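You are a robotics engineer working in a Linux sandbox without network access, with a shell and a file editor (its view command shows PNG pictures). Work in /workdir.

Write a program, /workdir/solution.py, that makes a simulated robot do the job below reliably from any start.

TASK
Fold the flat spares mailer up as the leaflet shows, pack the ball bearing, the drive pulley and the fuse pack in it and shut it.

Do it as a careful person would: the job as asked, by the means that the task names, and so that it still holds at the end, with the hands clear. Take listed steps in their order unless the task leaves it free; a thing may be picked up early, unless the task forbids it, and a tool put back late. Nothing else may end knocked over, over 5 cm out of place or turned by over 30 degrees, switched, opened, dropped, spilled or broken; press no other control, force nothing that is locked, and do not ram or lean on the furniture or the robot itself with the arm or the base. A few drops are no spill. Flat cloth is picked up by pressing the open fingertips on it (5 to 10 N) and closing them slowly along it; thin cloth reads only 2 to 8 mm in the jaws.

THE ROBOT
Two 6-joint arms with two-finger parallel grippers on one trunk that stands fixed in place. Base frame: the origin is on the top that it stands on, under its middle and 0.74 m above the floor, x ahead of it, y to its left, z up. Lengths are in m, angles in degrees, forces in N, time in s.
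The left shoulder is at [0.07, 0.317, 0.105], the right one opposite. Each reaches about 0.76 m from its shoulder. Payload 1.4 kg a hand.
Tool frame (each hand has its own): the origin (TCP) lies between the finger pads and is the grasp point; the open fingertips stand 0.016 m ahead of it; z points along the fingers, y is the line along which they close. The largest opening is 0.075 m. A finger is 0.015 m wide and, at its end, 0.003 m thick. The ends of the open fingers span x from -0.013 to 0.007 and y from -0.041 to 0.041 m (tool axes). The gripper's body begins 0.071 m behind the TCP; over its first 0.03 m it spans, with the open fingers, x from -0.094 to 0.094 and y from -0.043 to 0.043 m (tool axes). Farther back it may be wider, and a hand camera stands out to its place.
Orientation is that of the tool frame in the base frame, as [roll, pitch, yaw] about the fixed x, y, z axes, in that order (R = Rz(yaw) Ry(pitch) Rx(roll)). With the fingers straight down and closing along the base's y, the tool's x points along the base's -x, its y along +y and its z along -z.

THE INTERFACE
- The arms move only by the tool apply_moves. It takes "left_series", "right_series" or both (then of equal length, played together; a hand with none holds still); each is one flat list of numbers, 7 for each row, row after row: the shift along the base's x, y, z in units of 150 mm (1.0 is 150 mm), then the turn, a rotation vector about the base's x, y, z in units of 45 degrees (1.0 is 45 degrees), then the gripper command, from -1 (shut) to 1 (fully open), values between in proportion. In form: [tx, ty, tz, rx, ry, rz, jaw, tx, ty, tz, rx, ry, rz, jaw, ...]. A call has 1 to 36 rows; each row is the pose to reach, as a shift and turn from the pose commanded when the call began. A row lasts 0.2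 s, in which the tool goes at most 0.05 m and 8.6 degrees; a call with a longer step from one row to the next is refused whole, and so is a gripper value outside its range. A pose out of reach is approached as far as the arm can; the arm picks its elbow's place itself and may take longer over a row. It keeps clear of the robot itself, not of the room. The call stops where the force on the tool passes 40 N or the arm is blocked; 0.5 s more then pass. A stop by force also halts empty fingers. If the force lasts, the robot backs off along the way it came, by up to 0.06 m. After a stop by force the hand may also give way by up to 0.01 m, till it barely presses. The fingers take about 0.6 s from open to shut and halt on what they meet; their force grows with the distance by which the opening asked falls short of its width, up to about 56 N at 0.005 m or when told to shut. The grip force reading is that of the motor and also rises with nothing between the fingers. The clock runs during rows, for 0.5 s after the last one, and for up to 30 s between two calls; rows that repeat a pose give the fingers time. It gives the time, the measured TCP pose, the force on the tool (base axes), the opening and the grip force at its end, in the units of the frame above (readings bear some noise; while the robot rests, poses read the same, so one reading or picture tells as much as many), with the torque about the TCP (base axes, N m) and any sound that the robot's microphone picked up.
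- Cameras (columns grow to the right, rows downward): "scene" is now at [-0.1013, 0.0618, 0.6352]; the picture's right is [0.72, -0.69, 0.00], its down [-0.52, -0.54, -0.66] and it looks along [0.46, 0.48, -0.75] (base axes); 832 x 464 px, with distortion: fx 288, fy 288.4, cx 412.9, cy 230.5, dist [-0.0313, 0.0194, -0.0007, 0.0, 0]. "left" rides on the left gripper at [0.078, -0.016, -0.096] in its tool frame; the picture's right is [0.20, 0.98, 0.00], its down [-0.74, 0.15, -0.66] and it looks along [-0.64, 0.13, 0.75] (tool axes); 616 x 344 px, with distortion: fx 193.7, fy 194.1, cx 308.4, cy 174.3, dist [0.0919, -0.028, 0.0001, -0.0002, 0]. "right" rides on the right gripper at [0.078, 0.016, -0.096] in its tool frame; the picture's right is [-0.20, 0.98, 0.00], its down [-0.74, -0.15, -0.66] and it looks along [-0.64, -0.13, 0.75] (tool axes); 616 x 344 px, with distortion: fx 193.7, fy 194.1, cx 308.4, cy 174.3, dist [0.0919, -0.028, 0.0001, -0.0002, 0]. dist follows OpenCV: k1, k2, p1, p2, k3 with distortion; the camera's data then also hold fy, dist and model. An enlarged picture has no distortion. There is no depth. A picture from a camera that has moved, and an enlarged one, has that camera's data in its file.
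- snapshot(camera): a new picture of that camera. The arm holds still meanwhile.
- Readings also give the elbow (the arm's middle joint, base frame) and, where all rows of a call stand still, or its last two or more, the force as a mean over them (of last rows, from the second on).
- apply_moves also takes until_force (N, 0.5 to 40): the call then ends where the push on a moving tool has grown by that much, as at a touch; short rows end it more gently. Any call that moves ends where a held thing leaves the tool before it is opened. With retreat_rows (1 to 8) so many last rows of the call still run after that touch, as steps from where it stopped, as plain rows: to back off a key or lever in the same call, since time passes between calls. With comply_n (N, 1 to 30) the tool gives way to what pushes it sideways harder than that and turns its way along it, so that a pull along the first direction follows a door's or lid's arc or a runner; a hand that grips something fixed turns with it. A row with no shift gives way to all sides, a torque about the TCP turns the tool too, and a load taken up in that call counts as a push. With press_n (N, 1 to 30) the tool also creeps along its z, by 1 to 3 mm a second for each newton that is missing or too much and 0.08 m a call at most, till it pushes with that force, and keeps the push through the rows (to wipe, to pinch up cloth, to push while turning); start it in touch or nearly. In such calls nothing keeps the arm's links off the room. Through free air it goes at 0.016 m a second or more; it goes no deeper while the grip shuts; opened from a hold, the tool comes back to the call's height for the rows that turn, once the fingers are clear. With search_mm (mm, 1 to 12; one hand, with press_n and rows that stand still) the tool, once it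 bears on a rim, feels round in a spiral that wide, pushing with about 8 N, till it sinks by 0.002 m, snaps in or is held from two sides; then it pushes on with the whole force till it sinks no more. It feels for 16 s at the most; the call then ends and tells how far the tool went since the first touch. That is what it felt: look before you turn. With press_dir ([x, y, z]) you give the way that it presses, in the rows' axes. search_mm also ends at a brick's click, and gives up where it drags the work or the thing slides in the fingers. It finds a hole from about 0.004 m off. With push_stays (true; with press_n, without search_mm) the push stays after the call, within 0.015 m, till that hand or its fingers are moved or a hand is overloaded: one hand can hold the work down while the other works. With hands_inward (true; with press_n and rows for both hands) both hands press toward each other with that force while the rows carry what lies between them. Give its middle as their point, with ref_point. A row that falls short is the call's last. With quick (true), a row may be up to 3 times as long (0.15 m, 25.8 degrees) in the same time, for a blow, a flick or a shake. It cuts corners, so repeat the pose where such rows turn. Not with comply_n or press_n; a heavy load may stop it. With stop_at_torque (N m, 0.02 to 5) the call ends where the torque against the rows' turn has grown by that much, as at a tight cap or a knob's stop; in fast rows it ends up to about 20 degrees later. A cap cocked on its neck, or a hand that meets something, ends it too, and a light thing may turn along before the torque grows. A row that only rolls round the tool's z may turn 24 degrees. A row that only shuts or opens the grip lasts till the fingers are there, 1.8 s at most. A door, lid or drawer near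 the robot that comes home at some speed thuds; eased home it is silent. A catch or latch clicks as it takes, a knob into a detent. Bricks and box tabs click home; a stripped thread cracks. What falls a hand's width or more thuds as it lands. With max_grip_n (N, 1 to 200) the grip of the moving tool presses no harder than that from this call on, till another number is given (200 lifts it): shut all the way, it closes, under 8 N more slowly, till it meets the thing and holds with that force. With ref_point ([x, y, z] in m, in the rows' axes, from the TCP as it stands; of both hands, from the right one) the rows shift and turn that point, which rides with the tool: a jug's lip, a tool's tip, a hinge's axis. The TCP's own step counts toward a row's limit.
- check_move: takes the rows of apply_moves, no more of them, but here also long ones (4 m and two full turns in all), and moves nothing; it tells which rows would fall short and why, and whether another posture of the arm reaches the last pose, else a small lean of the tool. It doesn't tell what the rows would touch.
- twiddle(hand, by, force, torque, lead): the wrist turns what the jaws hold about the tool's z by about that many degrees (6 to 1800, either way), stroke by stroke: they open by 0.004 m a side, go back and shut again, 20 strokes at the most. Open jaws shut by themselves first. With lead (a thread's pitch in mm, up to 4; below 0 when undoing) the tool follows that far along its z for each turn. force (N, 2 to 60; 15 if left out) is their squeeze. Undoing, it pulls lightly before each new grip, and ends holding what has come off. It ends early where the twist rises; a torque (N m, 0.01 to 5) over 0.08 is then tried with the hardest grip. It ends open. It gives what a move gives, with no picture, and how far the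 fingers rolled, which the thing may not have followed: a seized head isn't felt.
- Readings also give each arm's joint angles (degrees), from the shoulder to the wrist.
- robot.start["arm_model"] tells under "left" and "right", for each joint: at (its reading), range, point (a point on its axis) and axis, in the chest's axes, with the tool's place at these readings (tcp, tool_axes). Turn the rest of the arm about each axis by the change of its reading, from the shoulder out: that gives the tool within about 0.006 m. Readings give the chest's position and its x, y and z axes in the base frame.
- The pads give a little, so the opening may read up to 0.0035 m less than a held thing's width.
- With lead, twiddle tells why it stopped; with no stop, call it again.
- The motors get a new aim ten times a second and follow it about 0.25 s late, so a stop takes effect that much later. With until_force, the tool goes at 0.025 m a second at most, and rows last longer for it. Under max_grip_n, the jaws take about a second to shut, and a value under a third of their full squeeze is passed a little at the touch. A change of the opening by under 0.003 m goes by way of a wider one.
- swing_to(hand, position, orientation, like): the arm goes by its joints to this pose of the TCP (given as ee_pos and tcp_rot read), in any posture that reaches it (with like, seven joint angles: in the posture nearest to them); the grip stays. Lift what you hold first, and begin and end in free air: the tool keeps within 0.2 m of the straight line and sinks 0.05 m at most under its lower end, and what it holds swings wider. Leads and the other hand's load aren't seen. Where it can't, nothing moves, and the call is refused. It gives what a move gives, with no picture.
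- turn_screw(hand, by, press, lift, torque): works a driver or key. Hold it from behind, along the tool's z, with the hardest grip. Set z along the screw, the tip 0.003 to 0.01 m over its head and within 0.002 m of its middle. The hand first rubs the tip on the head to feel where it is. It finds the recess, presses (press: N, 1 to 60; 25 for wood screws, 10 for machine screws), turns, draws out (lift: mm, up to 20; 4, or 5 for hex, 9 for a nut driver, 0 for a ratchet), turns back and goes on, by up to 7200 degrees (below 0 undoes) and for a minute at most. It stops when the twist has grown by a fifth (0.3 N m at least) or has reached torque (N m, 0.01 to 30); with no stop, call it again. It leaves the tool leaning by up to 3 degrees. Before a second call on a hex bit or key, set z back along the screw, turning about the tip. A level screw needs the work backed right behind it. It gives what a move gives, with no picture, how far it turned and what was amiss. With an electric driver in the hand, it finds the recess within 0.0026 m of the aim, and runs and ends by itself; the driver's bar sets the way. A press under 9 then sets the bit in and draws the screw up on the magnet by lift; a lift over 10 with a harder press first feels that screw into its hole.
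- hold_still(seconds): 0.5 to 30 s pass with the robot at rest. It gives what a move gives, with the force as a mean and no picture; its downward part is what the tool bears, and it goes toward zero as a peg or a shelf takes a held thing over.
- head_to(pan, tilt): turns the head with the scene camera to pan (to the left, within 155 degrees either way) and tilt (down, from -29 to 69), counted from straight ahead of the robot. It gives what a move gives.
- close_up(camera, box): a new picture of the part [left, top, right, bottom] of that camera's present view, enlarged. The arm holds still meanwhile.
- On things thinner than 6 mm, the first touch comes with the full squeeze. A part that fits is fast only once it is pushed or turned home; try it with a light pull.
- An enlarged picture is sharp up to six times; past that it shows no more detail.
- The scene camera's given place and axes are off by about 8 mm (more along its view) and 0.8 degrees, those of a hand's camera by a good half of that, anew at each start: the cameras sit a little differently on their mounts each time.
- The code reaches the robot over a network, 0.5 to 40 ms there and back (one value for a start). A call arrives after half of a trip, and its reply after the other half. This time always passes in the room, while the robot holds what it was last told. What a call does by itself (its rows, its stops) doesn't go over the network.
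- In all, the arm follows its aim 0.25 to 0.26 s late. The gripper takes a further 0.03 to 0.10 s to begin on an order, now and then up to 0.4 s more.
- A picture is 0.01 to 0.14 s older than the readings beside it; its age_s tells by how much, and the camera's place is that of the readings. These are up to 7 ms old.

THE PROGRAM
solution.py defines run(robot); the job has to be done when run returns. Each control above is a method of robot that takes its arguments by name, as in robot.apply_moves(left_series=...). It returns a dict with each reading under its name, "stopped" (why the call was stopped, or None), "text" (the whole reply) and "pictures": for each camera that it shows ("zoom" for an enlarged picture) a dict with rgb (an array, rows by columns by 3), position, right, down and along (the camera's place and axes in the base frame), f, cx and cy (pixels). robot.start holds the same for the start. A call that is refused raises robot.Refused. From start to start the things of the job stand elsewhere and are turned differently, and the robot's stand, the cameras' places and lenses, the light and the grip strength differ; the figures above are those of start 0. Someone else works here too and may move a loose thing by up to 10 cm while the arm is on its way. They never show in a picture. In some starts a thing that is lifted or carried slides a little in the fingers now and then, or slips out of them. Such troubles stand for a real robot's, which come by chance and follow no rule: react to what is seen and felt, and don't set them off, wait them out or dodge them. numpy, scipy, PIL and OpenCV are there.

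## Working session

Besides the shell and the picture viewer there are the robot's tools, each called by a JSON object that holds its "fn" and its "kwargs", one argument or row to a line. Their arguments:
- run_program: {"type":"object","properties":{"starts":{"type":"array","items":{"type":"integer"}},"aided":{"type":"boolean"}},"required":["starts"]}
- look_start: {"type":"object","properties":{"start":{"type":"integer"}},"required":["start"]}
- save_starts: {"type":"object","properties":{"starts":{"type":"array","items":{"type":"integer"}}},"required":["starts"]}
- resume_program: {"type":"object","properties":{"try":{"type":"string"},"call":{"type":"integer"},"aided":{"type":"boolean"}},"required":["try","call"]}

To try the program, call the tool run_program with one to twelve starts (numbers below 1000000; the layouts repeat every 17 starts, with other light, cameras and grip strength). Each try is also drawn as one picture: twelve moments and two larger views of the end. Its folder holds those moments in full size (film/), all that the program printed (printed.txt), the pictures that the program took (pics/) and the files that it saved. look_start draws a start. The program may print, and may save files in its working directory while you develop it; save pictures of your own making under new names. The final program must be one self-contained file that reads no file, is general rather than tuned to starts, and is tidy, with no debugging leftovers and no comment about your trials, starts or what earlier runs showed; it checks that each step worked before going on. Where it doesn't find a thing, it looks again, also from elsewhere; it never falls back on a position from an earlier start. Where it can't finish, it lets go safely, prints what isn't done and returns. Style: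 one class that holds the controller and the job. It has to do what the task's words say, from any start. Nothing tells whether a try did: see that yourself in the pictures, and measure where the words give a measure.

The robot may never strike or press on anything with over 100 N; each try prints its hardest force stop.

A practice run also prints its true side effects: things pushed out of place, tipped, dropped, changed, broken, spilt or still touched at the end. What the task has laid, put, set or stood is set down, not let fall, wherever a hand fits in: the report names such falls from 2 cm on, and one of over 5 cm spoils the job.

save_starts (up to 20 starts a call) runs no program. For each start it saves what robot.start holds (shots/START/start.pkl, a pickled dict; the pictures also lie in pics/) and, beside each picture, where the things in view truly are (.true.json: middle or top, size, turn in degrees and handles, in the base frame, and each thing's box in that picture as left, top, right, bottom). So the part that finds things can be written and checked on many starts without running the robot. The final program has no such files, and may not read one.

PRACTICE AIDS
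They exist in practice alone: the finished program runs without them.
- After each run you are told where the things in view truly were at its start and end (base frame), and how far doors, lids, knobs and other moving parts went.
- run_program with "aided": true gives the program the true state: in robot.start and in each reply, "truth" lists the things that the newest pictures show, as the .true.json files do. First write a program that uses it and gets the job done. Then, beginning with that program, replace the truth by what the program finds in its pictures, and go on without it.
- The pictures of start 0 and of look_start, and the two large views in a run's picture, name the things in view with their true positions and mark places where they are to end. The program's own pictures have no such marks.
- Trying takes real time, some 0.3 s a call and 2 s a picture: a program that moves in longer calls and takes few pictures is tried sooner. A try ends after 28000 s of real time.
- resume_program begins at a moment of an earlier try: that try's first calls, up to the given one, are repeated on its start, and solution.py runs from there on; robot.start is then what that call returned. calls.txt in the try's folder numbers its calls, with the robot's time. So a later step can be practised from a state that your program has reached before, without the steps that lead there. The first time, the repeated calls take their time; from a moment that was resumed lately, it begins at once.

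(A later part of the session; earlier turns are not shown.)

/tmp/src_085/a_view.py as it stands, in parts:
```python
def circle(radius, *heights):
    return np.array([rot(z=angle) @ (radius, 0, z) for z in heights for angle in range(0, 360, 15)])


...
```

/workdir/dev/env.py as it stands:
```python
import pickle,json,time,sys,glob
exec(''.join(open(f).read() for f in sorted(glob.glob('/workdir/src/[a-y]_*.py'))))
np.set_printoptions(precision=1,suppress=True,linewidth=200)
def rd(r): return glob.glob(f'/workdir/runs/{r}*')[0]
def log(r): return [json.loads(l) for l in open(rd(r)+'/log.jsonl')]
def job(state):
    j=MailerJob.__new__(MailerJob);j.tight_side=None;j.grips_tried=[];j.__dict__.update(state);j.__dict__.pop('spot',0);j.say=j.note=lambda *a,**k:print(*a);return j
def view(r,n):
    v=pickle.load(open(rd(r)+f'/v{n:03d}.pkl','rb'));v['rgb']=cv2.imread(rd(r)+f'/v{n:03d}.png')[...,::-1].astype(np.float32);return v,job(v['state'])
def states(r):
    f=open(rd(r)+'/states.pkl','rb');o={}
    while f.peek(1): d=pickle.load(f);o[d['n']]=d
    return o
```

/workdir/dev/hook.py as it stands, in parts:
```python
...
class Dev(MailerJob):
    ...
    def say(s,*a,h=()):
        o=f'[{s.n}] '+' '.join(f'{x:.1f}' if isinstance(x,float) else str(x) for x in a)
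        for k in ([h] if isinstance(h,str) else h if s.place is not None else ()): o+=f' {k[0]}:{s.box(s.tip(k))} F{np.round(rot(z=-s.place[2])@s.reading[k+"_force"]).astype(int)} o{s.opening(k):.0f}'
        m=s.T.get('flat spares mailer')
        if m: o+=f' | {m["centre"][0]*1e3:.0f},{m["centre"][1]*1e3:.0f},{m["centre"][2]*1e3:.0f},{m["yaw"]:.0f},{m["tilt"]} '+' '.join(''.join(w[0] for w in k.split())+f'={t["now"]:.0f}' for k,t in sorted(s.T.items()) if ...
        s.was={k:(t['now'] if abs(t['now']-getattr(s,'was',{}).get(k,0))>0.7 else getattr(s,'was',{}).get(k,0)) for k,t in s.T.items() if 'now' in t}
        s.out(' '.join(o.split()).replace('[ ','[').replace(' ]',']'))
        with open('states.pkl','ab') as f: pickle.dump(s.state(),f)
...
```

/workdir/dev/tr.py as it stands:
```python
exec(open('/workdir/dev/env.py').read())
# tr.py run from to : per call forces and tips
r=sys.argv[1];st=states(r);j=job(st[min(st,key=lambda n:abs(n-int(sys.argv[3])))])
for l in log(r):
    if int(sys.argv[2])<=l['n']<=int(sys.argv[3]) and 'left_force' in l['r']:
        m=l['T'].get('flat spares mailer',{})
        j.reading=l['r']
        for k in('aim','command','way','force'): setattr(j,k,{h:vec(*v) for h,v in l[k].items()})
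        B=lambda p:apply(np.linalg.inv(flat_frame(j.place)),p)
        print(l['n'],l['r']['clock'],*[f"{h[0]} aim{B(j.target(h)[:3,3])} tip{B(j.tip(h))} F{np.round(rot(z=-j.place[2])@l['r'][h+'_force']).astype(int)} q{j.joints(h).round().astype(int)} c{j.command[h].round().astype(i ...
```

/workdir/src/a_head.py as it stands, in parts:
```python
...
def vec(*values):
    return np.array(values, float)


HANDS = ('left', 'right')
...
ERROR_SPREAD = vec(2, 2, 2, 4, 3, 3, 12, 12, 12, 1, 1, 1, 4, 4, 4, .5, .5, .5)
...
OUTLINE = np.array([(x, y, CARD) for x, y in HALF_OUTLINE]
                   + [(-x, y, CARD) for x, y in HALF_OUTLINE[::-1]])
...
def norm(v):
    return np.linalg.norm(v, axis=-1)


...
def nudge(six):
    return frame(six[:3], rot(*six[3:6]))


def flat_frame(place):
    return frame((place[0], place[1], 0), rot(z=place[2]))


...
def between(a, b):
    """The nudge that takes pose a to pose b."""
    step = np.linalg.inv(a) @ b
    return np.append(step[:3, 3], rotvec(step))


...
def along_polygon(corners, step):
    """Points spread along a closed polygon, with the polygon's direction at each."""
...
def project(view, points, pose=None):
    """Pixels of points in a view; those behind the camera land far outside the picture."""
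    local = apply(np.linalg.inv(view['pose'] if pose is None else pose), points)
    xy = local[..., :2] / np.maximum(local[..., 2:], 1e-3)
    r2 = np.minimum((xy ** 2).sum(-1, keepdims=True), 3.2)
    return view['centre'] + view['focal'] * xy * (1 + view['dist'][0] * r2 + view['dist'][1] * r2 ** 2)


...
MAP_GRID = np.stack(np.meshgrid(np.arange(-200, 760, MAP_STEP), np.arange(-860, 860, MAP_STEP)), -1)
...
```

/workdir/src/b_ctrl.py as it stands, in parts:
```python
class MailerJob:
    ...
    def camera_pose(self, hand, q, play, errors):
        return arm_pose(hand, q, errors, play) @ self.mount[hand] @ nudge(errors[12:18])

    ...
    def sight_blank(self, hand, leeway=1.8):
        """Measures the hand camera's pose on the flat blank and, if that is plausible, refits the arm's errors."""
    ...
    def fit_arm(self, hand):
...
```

View /tmp/m.png

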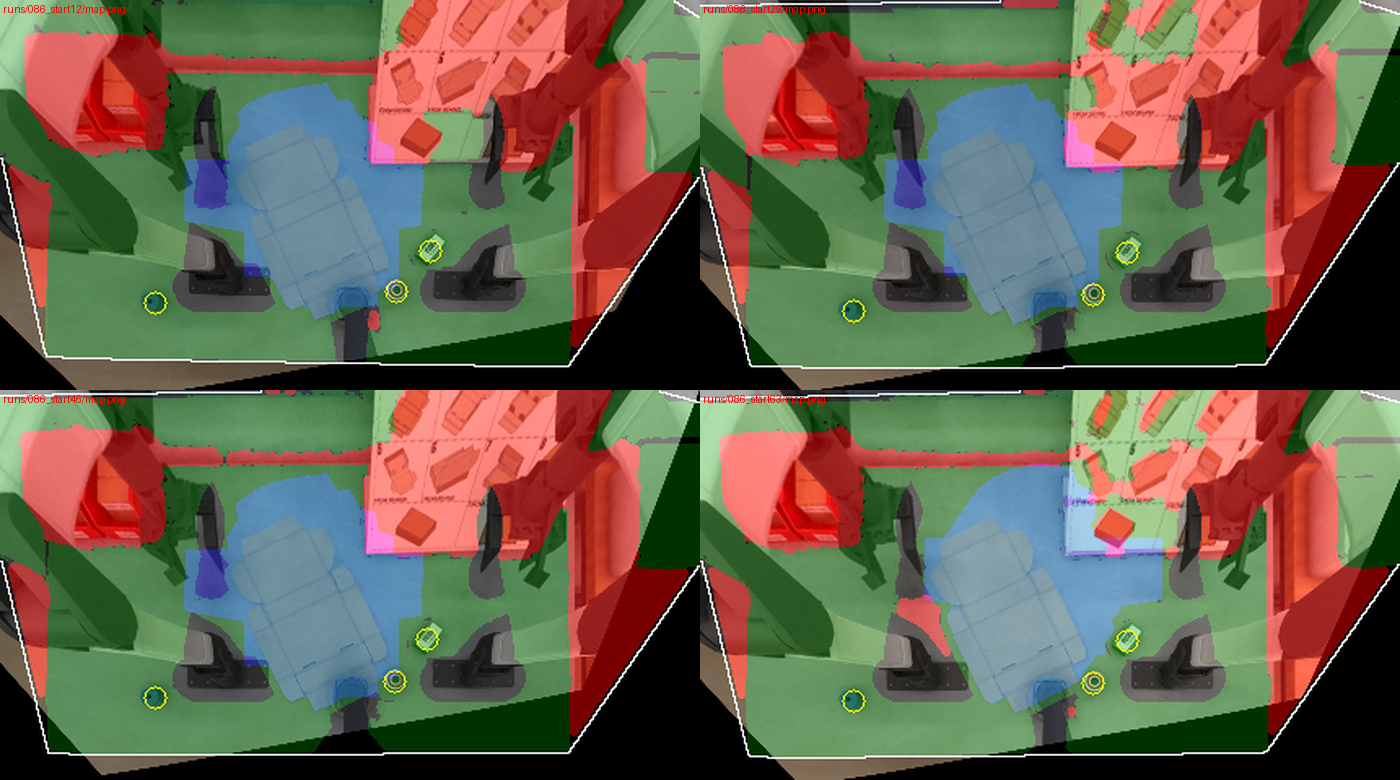

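```bash
cd /workdir; cat > dev/ee.py <<'E'
exec(open('/workdir/dev/env.py').read())
# ee.py run a b hand : raw TCP per call
print(' '.join(f"{l['n']}{l['c'][0]}:{','.join(f'{1e3*x:.0f}' for x in l['r'][sys.argv[4]+'_ee_pos'])}F{norm(vec(*l['r'][sys.argv[4]+'_force'])):.0f}" for l in log(sys.argv[1]) if int(sys.argv[2])<=l['n']<=int(sys.argv[3]) and 'left_force' in l['r']))
E
for s in 12 29; do python3 dev/ee.py 086_start$s 72 112 right; done; echo; grep -E "sight|tips" runs/086_start46/say.txt | tail -18 | cut -c1-130; sed -n '/^\[29[0-9]\]/,$p' runs/086_start29/say.txt | cut -c1-420 | head -14; python3 dev/tr.py 086_start29 299 308 | cut -c1-260 | sed 's/ q\[[^]]*\] c\[[^]]*\]//g'
```

```text
72a:274,25,77F8 73a:274,26,77F8 75a:274,26,77F8 77a:274,26,78F9 81a:376,45,19F12 82a:374,47,20F10 83a:373,47,20F9 84a:372,47,20F10 85a:376,46,20F12 86a:249,-289,122F5 87a:248,-290,122F6 90a:288,0,75F7 93a:249,24,20F7 94a:248,24,20F10 95a:246,24,20F11 96a:250,23,20F8 97a:260,-294,121F6 98a:260,-295,121F5 101a:275,18,75F8 104a:270,18,20F10 105a:263,18,20F14 106a:266,17,20F7 107a:260,-294,122F5 108a:259,-294,122F6 111a:247,1,85F6
72a:246,-302,121F3 73a:246,-302,121F3 74a:246,-302,121F3 77a:274,39,78F9 79a:292,38,88F9 81a:276,54,88F10 83a:276,38,74F9 86a:396,40,18F11 87a:394,41,19F10 88a:393,41,19F10 89a:392,42,19F9 90a:395,40,19F11 91a:395,40,19F12 92a:250,-300,125F5 95a:303,-9,77F9 98a:255,13,20F11 99a:250,14,20F9 100a:254,13,20F7 101a:254,12,20F6 102a:271,-298,121F7 105a:282,13,76F9 108a:273,8,20F11 109a:268,8,20F11 110a:272,7,20F8 111a:272,7,20F6 112a:273,-300,122F6

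  (92) sight left [ 6. -3.1 -6.6 0.4 -0.2 -0.2] 207 [ 6. -3.1 -6.6 0.4 -0.2 -0.2] 207
  (93) sight right [ 5.9 -4. -3.4 0.2 0.2 -0. ] 199 [ 5.8 -4. -3.3 0.2 0.2 -0. ] 199
  (103) sight left [ 7.3 -5. -0.9 -0.1 0.1 -0.4] 282 [ 7.3 -4.9 -0.9 -0. 0.1 -0.4] 283
  (104) sight right [ 6.3 -3.4 1.3 -1.1 -0.1 0.3] 293 [ 6.3 -3.4 1.3 -1.1 -0.1 0.3] 292
  (106) sight left [ 0.6 -20. -10.5 -5. -2.3 -1.8] 233 [ 31.2 -43.4 45. -9.6 -8.3 -3.9] 67
  (107) sight right [ 1. 2.9 -2.4 0.8 -0.7 -0.9] 272 [ 1. 2.9 -2.4 0.8 -0.7 -0.9] 271
  (109) sight left [ 4.9 -15.5 -2.2 -0.2 -0.3 0.5] 210 [ 4.7 -15.5 -2.4 -0.2 -0.3 0.6] 210
  (110) sight right [-0.3 0.5 -1.1 -0. 0.4 0.3] 214 [-0.3 0.5 -1.1 -0. 0.4 0.3] 218
  (112) sight left [ 5.5 -7.8 2.1 4.6 -0.9 -0.1] 196 [ 6.2 -8.3 3.3 4.6 -1. -0.2] 189
  (113) sight right [-0.2 -0.3 0.2 0.3 0. 0.1] 167 [-0.3 -0.2 0.4 0.3 0.1 0.1] 167
  (115) sight left [ 5.7 -1. 3.5 3.9 -2.6 -1.2] 278 [ 5.6 -0.9 3.4 3.9 -2.6 -1.2] 276
  (116) sight right [ 0.6 0.7 -0.9 0.6 0.1 -0.2] 264 [ 0.6 0.7 -0.9 0.5 0.1 -0.2] 263
  (118) sight left [10.6 17.8 5.1 2.5 -1.2 -0.8] 296 [10.5 17.8 5.1 2.5 -1.2 -0.8] 298
  (119) sight right [ 0.9 1.4 -1.5 0.6 0.2 -0.1] 316 [ 0.9 1.3 -1.5 0.6 0.2 -0.1] 317
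  (121) sight left [28.2 15.5 10.1 4.5 -3.9 -2.7] 306 [28.1 15.6 10. 4.5 -3.9 -2.7] 309
  (122) sight right [ 0.1 -1.4 0.9 0. 0.1 0.1] 216 [ 0.2 -1.3 0.9 0. 0.1 0.1] 217
  (124) sight left [28.7 14.6 2.1 5. -3.3 -2.1] 249 [28.8 14.6 2.1 5. -3.3 -2.1] 250
  (125) sight right [-1.6 1.4 0.7 0.2 0.5 0. ] 284 [-1.3 1.5 0.8 0.2 0.4 0. ] 289
[296] 49,-91.9,79.2 F4,-7,-3 60/1/54/94/84 ;290 49,-66.7,76.3 F3,-8,-3 77/4/65/94/84 ;291 49,-57.5,67.4 F-0,-4,2 88/5/74/94/84 ;292 50,-56.2,49.4 F-2,-0,6 89/9/96/94/84 ;293 56,-56.7,29.3 F-2,1,5 88/10/126/89/88 ;294 60,-59.9,19.6 F-0,1,9 91/12/137/90/89 ;295 59,-54.2,5.9 F1,-0,5 89/5/136/90/89 ;296 | 251,86,1,-74,0 fw=89 iw=136 lfe=91 rfe=90 rs=89 wt=5
  >>297 stopped in row 1 (right hand): the held thing left the tool; the commanded pose is now the measured one
[300] 57,-59.8,4.8 F-1,7,-2 90/25/134/90/90 ;298 57,-66.6,4.6 F-2,8,-2 91/56/123/90/90 ;299 57,-66.6,4.6 F-2,7,-2 91/57/122/90/90 ;300 | 251,84,1,-74,0 fw=91 iw=122 lfe=90 rs=90 wt=57
[300] squeezed r:[58.6 -67.8 4.6] F[-2 7 -2] o8 | 251,84,1,-74,0
  >>302 stopped in row 4 (left hand): the force on the tool passed its limit at 44 N (the readings are from after the stop); the commanded pose is now the measured one
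[302] | 251,82,2,-75,0 iw=111 wt=68
[302] TROUBLE roll_front stopped in row 4 (left hand): the force on the tool passed its limit at 44 N (the readings are from after the stop); the commanded pose is now the measured one | 251,82,2,-75,0
obs311 [262.8 102.6 -90.5] err[-74.5 418.2 57.9] -147 0.09 front=90-2 top=47+37 inner=121-27
obs311 [263. 116. -90.5] err[-74.4 431.7 57.9] -124 0.12 ls=91+2 rs=88-0 front=90-40 top=47-35 inner=121-43
obs312 [345.4 194.1 -34.5] err[ 7.9 510.3 114.3] -80 0.22 front=90-2 top=47+37 inner=121-27
obs312 [347.9 203.3 -35.8] err[ 10.3 519.5 113. ] -67 0.27 ls=91-42 rs=88-33 front=90-47 top=47-15 inner=121-56
[312] FAILED the mailer is not to be made out | 351,-319,69,-148,18 bw=4 iw=121 lbe=93 rlw=1 rs=88 wt=47
  parts b[-267.5 -724.4    9. ]t0 d[-148.4 -853.8    9. ]t0 f[ 106.  -218.8    9. ]t0
[314] end t= 729.0 | 355,-311,3,-146,1 bw=-0 fw=52 iw=77 rbe=92 rfe=88 wt=35
299 674.0 l aim[-40.   18.    3.2] tip[-37.7  12.4   5.5] F[-4  1 32] r aim[ 50. -66.  12.] tip[ 57.2 -69.8   4.4] F[-2  8 -2]
300 675.6 l aim[-40.   18.    3.2] tip[-37.6  12.3   5.5] F[-4 -1 32] r aim[ 50. -66.  12.] tip[ 58.6 -67.8   4.6] F[-2  7 -2]
301 682.9 l aim[-45. -63.  54.] tip[-46.5 -67.8  54.8] F[-1 -1 40] r aim[ 50. -66.  12.] tip[ 59.6 -70.5   4.2] F[-1  3 -4]
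302 684.6 l aim[-45. -63.  54.] tip[-40.6 -64.4  60.3] F[-1  0  3] r aim[ 50.1 -66.1  12. ] tip[ 58.6 -69.7   4.4] F[0 0 0]
303 686.5 l aim[-45.6 -65.3  55.4] tip[-36.8 -64.8  59.2] F[0 0 4] r aim[ 57.6 -70.1   4.8] tip[ 56.9 -69.5   5.1] F[-1  1 -1]
304 687.9 l aim[-45.6 -65.3  55.4] tip[-36.7 -66.   59.8] F[-1 -1  5] r aim[ 57.7 -70.2   4.7] tip[ 57.7 -67.6   5.2] F[ 0 -1 -1]
305 689.9 l aim[-61.3 -64.4 108.1] tip[-65.6 -68.7 103.1] F[ 1 -2 -4] r aim[ 57.7 -70.2   4.7] tip[ 57.1 -67.7   5.3] F[ 0  1 -1]
306 691.4 l aim[-61.3 -64.4 108.1] tip[-65.3 -69.3 102.7] F[ 1 -1 -4] r aim[ 83.4 -70.3  53.4] tip[ 84.2 -67.9  53.1] F[ 0 -1 -4]
307 694.4 l aim[-200.    65.1  105. ] tip[-208.7   62.9   96.3] F[-1 -5 -3] r aim[ 83.4 -70.3  53.4] tip[ 84.1 -70.3  52.9] F[-1  0 -5]
308 695.1 l aim[-200.    65.1  105. ] tip[-205.    68.1  102.6] F[-1 -5 -3] r aim[ 83.4 -70.3  53.4] tip[ 84.1 -70.3  53. ] F[-1  0 -1]
```

```bash
cd /workdir; sed -n '/^\[435\]/,/^\[444\]/p' runs/086_start12/say.txt | cut -c1-200; python3 dev/ee.py 086_start12 436 447 right; grep -B3 -A1 "TROUBLE" runs/086_start{40,44}/say.txt | cut -c12-210; cat > /tmp/b.py <<'E'
exec(open('/workdir/dev/env.py').read())
v,s=view('086_start46',106);im=v['rgb'].astype(np.uint8).copy();P=along_polygon(OUTLINE,4)[0]
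g=np.linalg.inv(flat_frame(s.place))@v['pose']
for x,c in((np.zeros(6),(255,0,0)),(vec(0.6,-20,-10.5,-5,-2.3,-1.8),(0,255,0))):
    for p in project(v,P,g@nudge(x)): cv2.circle(im,tuple(np.clip(p,-9,999).astype(int).tolist()),0,c,1)
cv2.imwrite('/tmp/b.png',cv2.resize(im[...,::-1],None,fx=1.6,fy=1.6))
o={}
for d in sorted(glob.glob('/workdir/runs/08[346]*')+glob.glob('/workdir/runs/07[678]*')):
    r=d.split('/')[-1];st=states(r);s=job(st[max(st)])
    if s.clear is None: continue
    n=((s.clear<0)&(s.inland>50)&(norm(MAP_GRID-(380,15))<210)).sum()
    if n: print(r,n,end='; ')
E
python3 /tmp/b.py; sed -n '/^def fit_outline/,/^def search/p' src/a_head.py
```

```text
[435] pick fuse pack [140.9 -198.4 141.] 18.2 right 321.0 0 | 216,33,2,-81,0
  (438) see fuse pack (np.float64(0.3743649668461691), array([ 135.3, -189.5, 140.6]))
  (443) see fuse pack (np.float64(0.4605132668933166), array([ 135.4, -190.9, 140.9]))
  >>444 right hand out of reach, approached as far as the arm can: row 4 (row 4: the arm would meet the robot's body; short by 0.004 m and 0.0 degrees)
[444] TROUBLE put_in a hand fell short of its path | 216,33,2,-81,0
436a:148,-199,98F6 437a:151,-197,97F6 439a:141,-191,51F2 440a:146,-186,51F5 441a:144,-186,54F3 442a:144,-189,51F4 444a:143,-191,25F4 445a:144,-190,25F3 446a:144,-190,24F3 447a:148,-189,78F4
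art40/say.txt-[43] gripped [356.9 -519.1 -7.4] [353.3 -516.1 5.3] 43.3 | 231,-299,2,169,0
art40/say.txt-[60] park (np.float64(36.04487769630966), np.float64(144.0), np.float64(-624.0), 280) | 231,-299,2,169,0
art40/say.txt-  >>61 stopped in row 1 (right hand): the held thing left the tool; the commanded pose is now the measured one
art40/say.txt:[61] TROUBLE <lambda> stopped in row 1 (right hand): the held thing left the tool; the commanded pose is now the measured one | 231,-299,2,169,0
art40/say.txt-[73] pick drive pulley [356.9 -519.1 -7.4] 28.6 right 60 24 | 231,-299,2,169,0

art40/say.txt-  (452) see ball bearing (np.float64(0.26059486575154245), array([ 2. , -150.3, 135. ]))
art40/say.txt-  (455) see ball bearing (np.float64(0.1974598444163553), array([ 2. , -149.2, -101.6]))
art40/say.txt-  >>456 right hand out of reach, approached as far as the arm can: row 4 (row 4: the arm would meet the robot's body; short by 0.011 m and 0.0 degrees)
art40/say.txt:[456] TROUBLE put_in a hand fell short of its path | 289,6,2,-93,0
art40/say.txt-obs464 [276.9 11.1 -92.7] err[ 0.4 0.2 -0.2] 189 0.97

art44/say.txt-  >>271 heard: click, click
art44/say.txt-  >>271 stopped in row 5 (left hand): the force on the tool passed its limit at 40 N (the readings are from after the stop); the commanded pose is now the measured one
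art44/say.txt-[271] | 283,19,2,-92,0 fw=90 iw=98 lfe=90 wt=81
art44/say.txt:[271] TROUBLE roll_front stopped in row 5 (left hand): the force on the tool passed its limit at 40 N (the readings are from after the stop); the commanded pose is now the measured one 
art44/say.txt-obs280 [285.3 8.8 -92.2] err[ 0.4 -0.1 -0. ] 173 0.96 front=90+1 top=81-12 inner=98-4

art44/say.txt-[340] OK 6 fold_wings | 287,12,2,-89,0 bw=33 l=-1 rlw=91
art44/say.txt-[344] pick ball bearing [527. 291.3 -600.] 31.0 left 0 12 | 287,12,2,-89,0
art44/say.txt-  (347) see ball bearing (np.float64(3.2835460134026255), array([ 458.9, 319.3, -487.5]))
art44/say.txt:[347] TROUBLE put_in the ball bearing has moved | 287,12,2,-89,0
art44/say.txt-obs351 [291.1 -1.1 -89.5] err[ 0. -0.1 0.1] 189 0.96
083_start12 1691; 084_start44 110; 086_start12 1687; 086_start29 1630; 086_start44 136; 086_start46 1859; 086_start63 701; def fit_outline(view, camera_in_box, spread, reaches):
    """Fits the flat blank's outline over the unknowns of camera_in_box(unknowns).

    Gives the unknowns, their covariance and the number of outline points that match.
    """
    points, directions = map(np.vstack, zip(*[along_polygon(cut, 4) for cut in [OUTLINE, *CUTOUTS]]))
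    brown = cv2.GaussianBlur(view['rgb'][..., 0] - view['rgb'][..., 2], (0, 0), 0.8)
    grey = view['rgb'].mean(-1)
    x = np.zeros(len(spread))
    for reach in reaches:
        pixels, normals = edge_normals(view, points, directions, camera_in_box(x))
        edges, drops = steepest_drop(brown, pixels, normals, reach)
        good = (drops > 12) & in_picture(view, pixels)
        good &= sample(grey, edges + 5 * normals) > 0.5 * sample(grey, edges - 4 * normals)
        spacing = norm(project(view, points + directions, camera_in_box(x)) - pixels)
        normals *= np.sqrt(spacing.clip(0, 1))[:, None]

        def misfit(x):
            gaps = (project(view, points[good], camera_in_box(x)) - edges[good]) * normals[good]
            return np.append(gaps.sum(1), 0.3 * x / spread)

        fit = least_squares(misfit, x, loss='cauchy', f_scale=reach / 6, x_scale=spread, max_nfev=15)
        x = fit.x
    covariance = np.linalg.inv(3 * fit.jac.T @ fit.jac + np.diag(spread ** -2.0))
    return x, covariance, int((abs(fit.fun[:-len(x)]) < 0.8).sum())


MAP_STEP = 4.0
MAP_GRID = np.stack(np.meshgrid(np.arange(-200, 760, MAP_STEP), np.arange(-860, 860, MAP_STEP)), -1)


def to_map(points):
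    return np.round((np.asarray(points)[..., :2] - MAP_GRID[0, 0]) / MAP_STEP).astype(np.int32)


def plan_view(view, grid, height):
    """The picture laid onto a level grid of points, black where it doesn't reach."""
    pixels = project(view, np.dstack([grid, np.full(grid.shape[:2], height)])).astype(np.float32)
    return cv2.remap(view['rgb'], pixels.clip(-9, 9999), None, cv2.INTER_LINEAR)


def search_blank(view):
```

View /tmp/b.png

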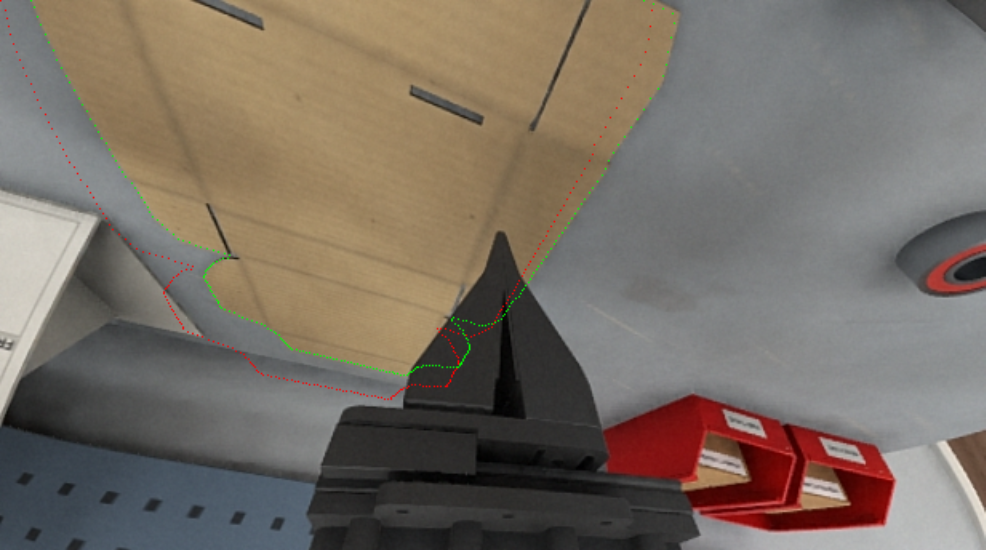

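```bash
cd /workdir; cat > dev/cal5.py <<'E'
exec(open('/workdir/dev/env.py').read())
def sights(r,hand,ns):
    out=[]
    for n in ns:
        v,s=view(r,n);s.sightings={h:[] for h in HANDS};s.look=lambda h:v;s.note=lambda *a:0;s.fit_arm=lambda h:0
        if s.sight_blank(hand,9): out+=s.sightings[hand]
    del s.fit_arm;return s,out
if __name__=='__main__':
  r='086_start46';s,S=sights(r,'left',range(106,125,3))
  for use in (S,S[1:]):
    s.sightings['left']=use;s.errors['left']=np.zeros(18);s.fit_arm('left');s.fit_arm('left');print(s.errors['left'],ERROR_SPREAD)
    print(*[between(seen,s.camera_pose('left',q,p,s.errors['left'])) for q,p,seen,w in S[:3]])
  for l in log(r):
    if 104<=l['n']<=108 and 'left_force' in l['r']: print(l['n'],l['c'],l['r']['clock'],l['r']['left_force'],l['r']['left_moment'],l['r']['left_joint angles'],vec(*l['command']['left']))
E
python3 dev/cal5.py; sed -n 104,108p runs/086_start46/calls.txt | cut -c1-200; ls runs/086_start46/pics | grep left.json | tail -9 | head -2 | while read f; do tr -d ' \n' < runs/086_start46/pics/$f | cut -c1-400; echo; done
```

```text
[ 0.1 -0.2 -1.1  1.8  0.4 -4.1 -7.   4.5 -7.5 -0.5 -0.6  0.  -2.   4.1  2.6 -0.3 -0.2  0.8] [ 2.   2.   2.   4.   3.   3.  12.  12.  12.   1.   1.   1.   4.   4.   4.   0.5  0.5  0.5]
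[-0.2  0.2  1.1 -0.   0.  -0.2] [-1.1  0.2 -0.1  0.   0.2  0.2] [ 0.5 -0.4 -0.3 -0.1 -0.2  0. ]
[ 0.  -0.3 -0.8  1.4  0.8 -4.3 -6.9  4.8 -5.7 -0.7 -0.5  0.  -1.8  3.9  3.7 -0.4 -0.5  0.8] [ 2.   2.   2.   4.   3.   3.  12.  12.  12.   1.   1.   1.   4.   4.   4.   0.5  0.5  0.5]
[-0.2  0.7  2.5 -0.3 -0.1 -0.5] [-0.8  0.3  0.7 -0.1  0.1  0.2] [ 0.5 -0.5  0.2 -0.1 -0.3  0. ]
105 apply_moves 122.4 [4.8, -0.9, 2.1] [-0.08, -0.06, -0.08] [26.1, -23.2, 0.0, 132.3, 60.4, 89.2, 28.5] [-20.1 -16.1 128.4  55.2 -10.5  40.2]
108 apply_moves 125.4 [-4.6, -3.3, -2.7] [0.09, -0.06, 0.06] [-0.9, -9.4, 0.0, 127.6, 63.6, 60.5, -14.2] [-26.3 -24.1 133.2  61.1  -0.4 -29.5]
104 118.7 s snapshot
105 122.4 s apply_moves
106 122.5 s snapshot
107 122.6 s snapshot
108 125.4 s apply_moves
{"position":[0.1977,0.2532,0.1492],"right":[0.3002,0.9313,-0.2063],"down":[0.6733,-0.0537,0.7374],"along":[0.6757,-0.3602,-0.6432],"f":193.7,"cx":308.4,"cy":174.3,"fy":194.1,"dist":[0.0919,-0.028,0.0001,-0.0002,0],"model":"radial","age_s":0.098}

{"position":[0.1987,0.3052,0.15],"right":[0.7501,0.6592,-0.0538],"down":[0.4046,-0.3929,0.8258],"along":[0.5232,-0.6412,-0.5613],"f":193.7,"cx":308.4,"cy":174.3,"fy":194.1,"dist":[0.0919,-0.028,0.0001,-0.0002,0],"model":"radial","age_s":0.079}
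```

```bash
cd /workdir; grep -E "sight left|tips left" runs/086_start46/say.txt | head -4 | cut -c1-130; python3 - <<'E'
exec(open('/workdir/dev/env.py').read())
for n in (92,103,106,109):
    v,s=view('086_start46',n);print(n,s.errors['left'],len(s.sightings['left']))
for k in range(3):
    t=time.time();s.fit_arm('left');print(s.errors['left'],round(time.time()-t,2))
E
```

```text
  (37) tips left [array([ 2.3, -3.8]), array([ 17.8, -23.6])]
  (38) sight left [-7.3 -0.4 1.5 -1. 2.4 -2.5] 179 [-7.3 -0.4 1.6 -1. 2.4 -2.5] 178
  (74) sight left [ 8.2 3.3 -2.1 0. -0.3 -0.6] 163 [ 8.2 3.4 -2.1 0. -0.3 -0.6] 163
  (92) sight left [ 6. -3.1 -6.6 0.4 -0.2 -0.2] 207 [ 6. -3.1 -6.6 0.4 -0.2 -0.2] 207
92 [  0.3   2.7  -1.2  -0.5   0.6  -8.1 -18.9  10.1   7.   -1.9  -0.8   0.1  -3.9   3.6  14.2  -0.4  -2.    4.9] 2
103 [  0.7   2.5  -0.5  -1.1   0.6  -7.1 -21.    9.4  12.1  -1.4  -0.5   0.2  -3.2   3.1  14.1  -0.5  -2.1   4.2] 0
106 [ 3.7 -0.2  0.3  2.4 -4.4 -6.2 -2.  15.3  2.8 -0.7  0.1  0.7 -8.5  5.4 14.4 -0.5 -0.7  9. ] 1
109 [ 3.7 -0.2  0.3  2.4 -4.4 -6.2 -2.  15.3  2.8 -0.7  0.1  0.7 -8.5  5.4 14.4 -0.5 -0.7  9. ] 1
[ 3.8 -0.3  0.3  2.4 -4.6 -5.9 -2.3 15.2  3.  -0.7  0.1  0.7 -8.6  4.4 14.8 -0.5 -0.6  9. ] 0.06
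[ 3.8 -0.3  0.3  2.4 -4.6 -5.9 -2.3 15.2  3.  -0.7  0.1  0.7 -8.6  4.4 14.8 -0.5 -0.6  9. ] 0.02
[ 3.8 -0.3  0.3  2.4 -4.6 -5.9 -2.3 15.2  3.  -0.7  0.1  0.7 -8.6  4.4 14.8 -0.5 -0.6  9. ] 0.03
```

```bash
cd /workdir; python3 - <<'E'
exec(open('/workdir/dev/env.py').read())
D=[]
for f in glob.glob('/workdir/runs/08[46]*/say.txt'):
    for l in open(f):
        if ' tips ' in l:
            a=[eval(x) for x in re.findall(r'array\((\[.*?\])\)',l)]
            if len(a)==2: D.append((round(norm(vec(*a[0])-a[1]),1),round(max(norm(np.array(a))),1),f[14:25]))
            else: print(f[14:25],l.strip()[:60])
print(sorted(map(lambda d:(float(d[0]),float(d[1]),d[2]),D))[-6:],len(D),sorted(float(d[1]) for d in D)[-5:])
o=[]
for d in sorted(glob.glob('/workdir/runs/08[46]*')):
    r=d.split('/')[-1];st=states(r);s=job(st[max(st)])
    for h in HANDS:
        m=[norm(w@between(seen,s.camera_pose(h,q,p,s.errors[h]))) for q,p,seen,w in s.sightings[h]]
        o.append(f'{len(m)}:{max(m):.0f}'+(r if max(m)>8 else ''))
print(*o)
E
```

```text
[(11.9, 7.7, '086_start12'), (12.0, 7.8, '086_start36'), (12.2, 7.2, '086_start12'), (12.4, 10.0, '084_start36'), (12.5, 10.4, '086_start36'), (25.1, 29.6, '086_start46')] 44 [12.0, 13.3, 15.0, 15.1, 29.6]
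8:4 8:4 9:5 9:4 9:6 9:7 8:3 8:5 8:4 8:5 9:5 9:7 8:3 8:6 9:4 9:471084_start37 9:160084_start40 8:4 8:3 8:5 8:3 8:5 9:3 9:4 9:3 9:5 8:6 9:9086_start20 9:3 9:5 8:4 8:5 8:3 8:4 9:4 9:6 8:3 8:6 8:3 8:5 1:2 8:4 9:3 9:5
```

```bash
cd /workdir; cat > dev/maxf.py <<'E'
exec(open('/workdir/dev/env.py').read())
from collections import defaultdict
D=defaultdict(dict)
for d in sorted(glob.glob(f'/workdir/runs/{sys.argv[1]}*')):
    r=d.split('/')[-1]
    for l in log(r):
        if 'left_force' in l['r']:
            for h in HANDS:
                f=norm(vec(*l['r'][h+'_force']));k=(round(norm(vec(*l['force'][h]))),h[0])
                if f>27: D[k][r]=max(D[k].get(r,0),f)
for k in sorted(D): print(k,len(D[k]),' '.join(f'{r.split("start")[1]}:{f:.0f}' for r,f in sorted(D[k].items(),key=lambda a:-a[1])[:7]))
E
python3 dev/maxf.py '08[46]'; python3 - <<'E'
exec(open('/workdir/dev/env.py').read())
for d in sorted(glob.glob('/workdir/runs/08[46]*')):
    r=d.split('/')[-1];o=''
    for l in log(r):
        for h in HANDS:
            if abs(l['force'][h][2]+28)<.1 and 'left_force' in l['r']: o+=f" {l['r'][h+'_force'][2]:.0f}/{l['T']['wall top']['now']:.0f}"
    print(r[9:],o,end=' ;')
E
```

```text
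(4, 'r') 1 37:35
(8, 'r') 1 37:29
(20, 'l') 10 29:34 12:28 41:28 34:28 44:28 37:28 20:27
(21, 'r') 3 20:27 37:27 34:27
(22, 'l') 8 5:28 44:28 37:28 12:28 14:27 35:27 28:27
(22, 'r') 2 44:28 37:28
(23, 'l') 19 14:30 28:30 41:29 44:29 34:29 36:29 44:28
(23, 'r') 19 34:32 37:30 20:30 37:29 29:29 34:29 40:29
(28, 'l') 19 29:40 40:34 36:33 12:32 20:31 28:31 36:31
(28, 'r') 1 37:27
13  31/58 31/69 31/71 28/84 ;14  31/58 30/69 31/72 28/85 ;20  30/58 30/70 30/70 31/70 31/70 29/72 30/74 28/86 ;28  30/59 31/69 31/73 29/86 ;34  29/3 31/3 31/3 30/3 31/3 30/3 31/3 31/3 ;35  29/58 29/69 29/71 28/85 ;36  30/58 31/69 30/72 29/86 ;37  26/5 27/5 27/5 27/5 27/5 27/5 26/5 27/5 23/5 25/5 24/5 24/5 24/5 24/5 24/5 24/5 ;40  ;41  31/58 31/70 31/70 30/86 ;44  28/58 29/69 28/70 28/84 ;5  31/58 29/85 ;12  32/58 31/70 32/70 30/72 30/73 29/86 ;20  31/58 30/70 30/72 28/86 ;29  40/59 3/68 ;34  30/58 30/69 29/72 28/85 ;36  32/58 28/70 33/71 31/87 ;37  30/58 30/70 31/70 28/86 ;40  34/58 32/70 33/71 31/88 ;44  30/58 4/81 ;46  ;63  29/58 26/84 ;
```

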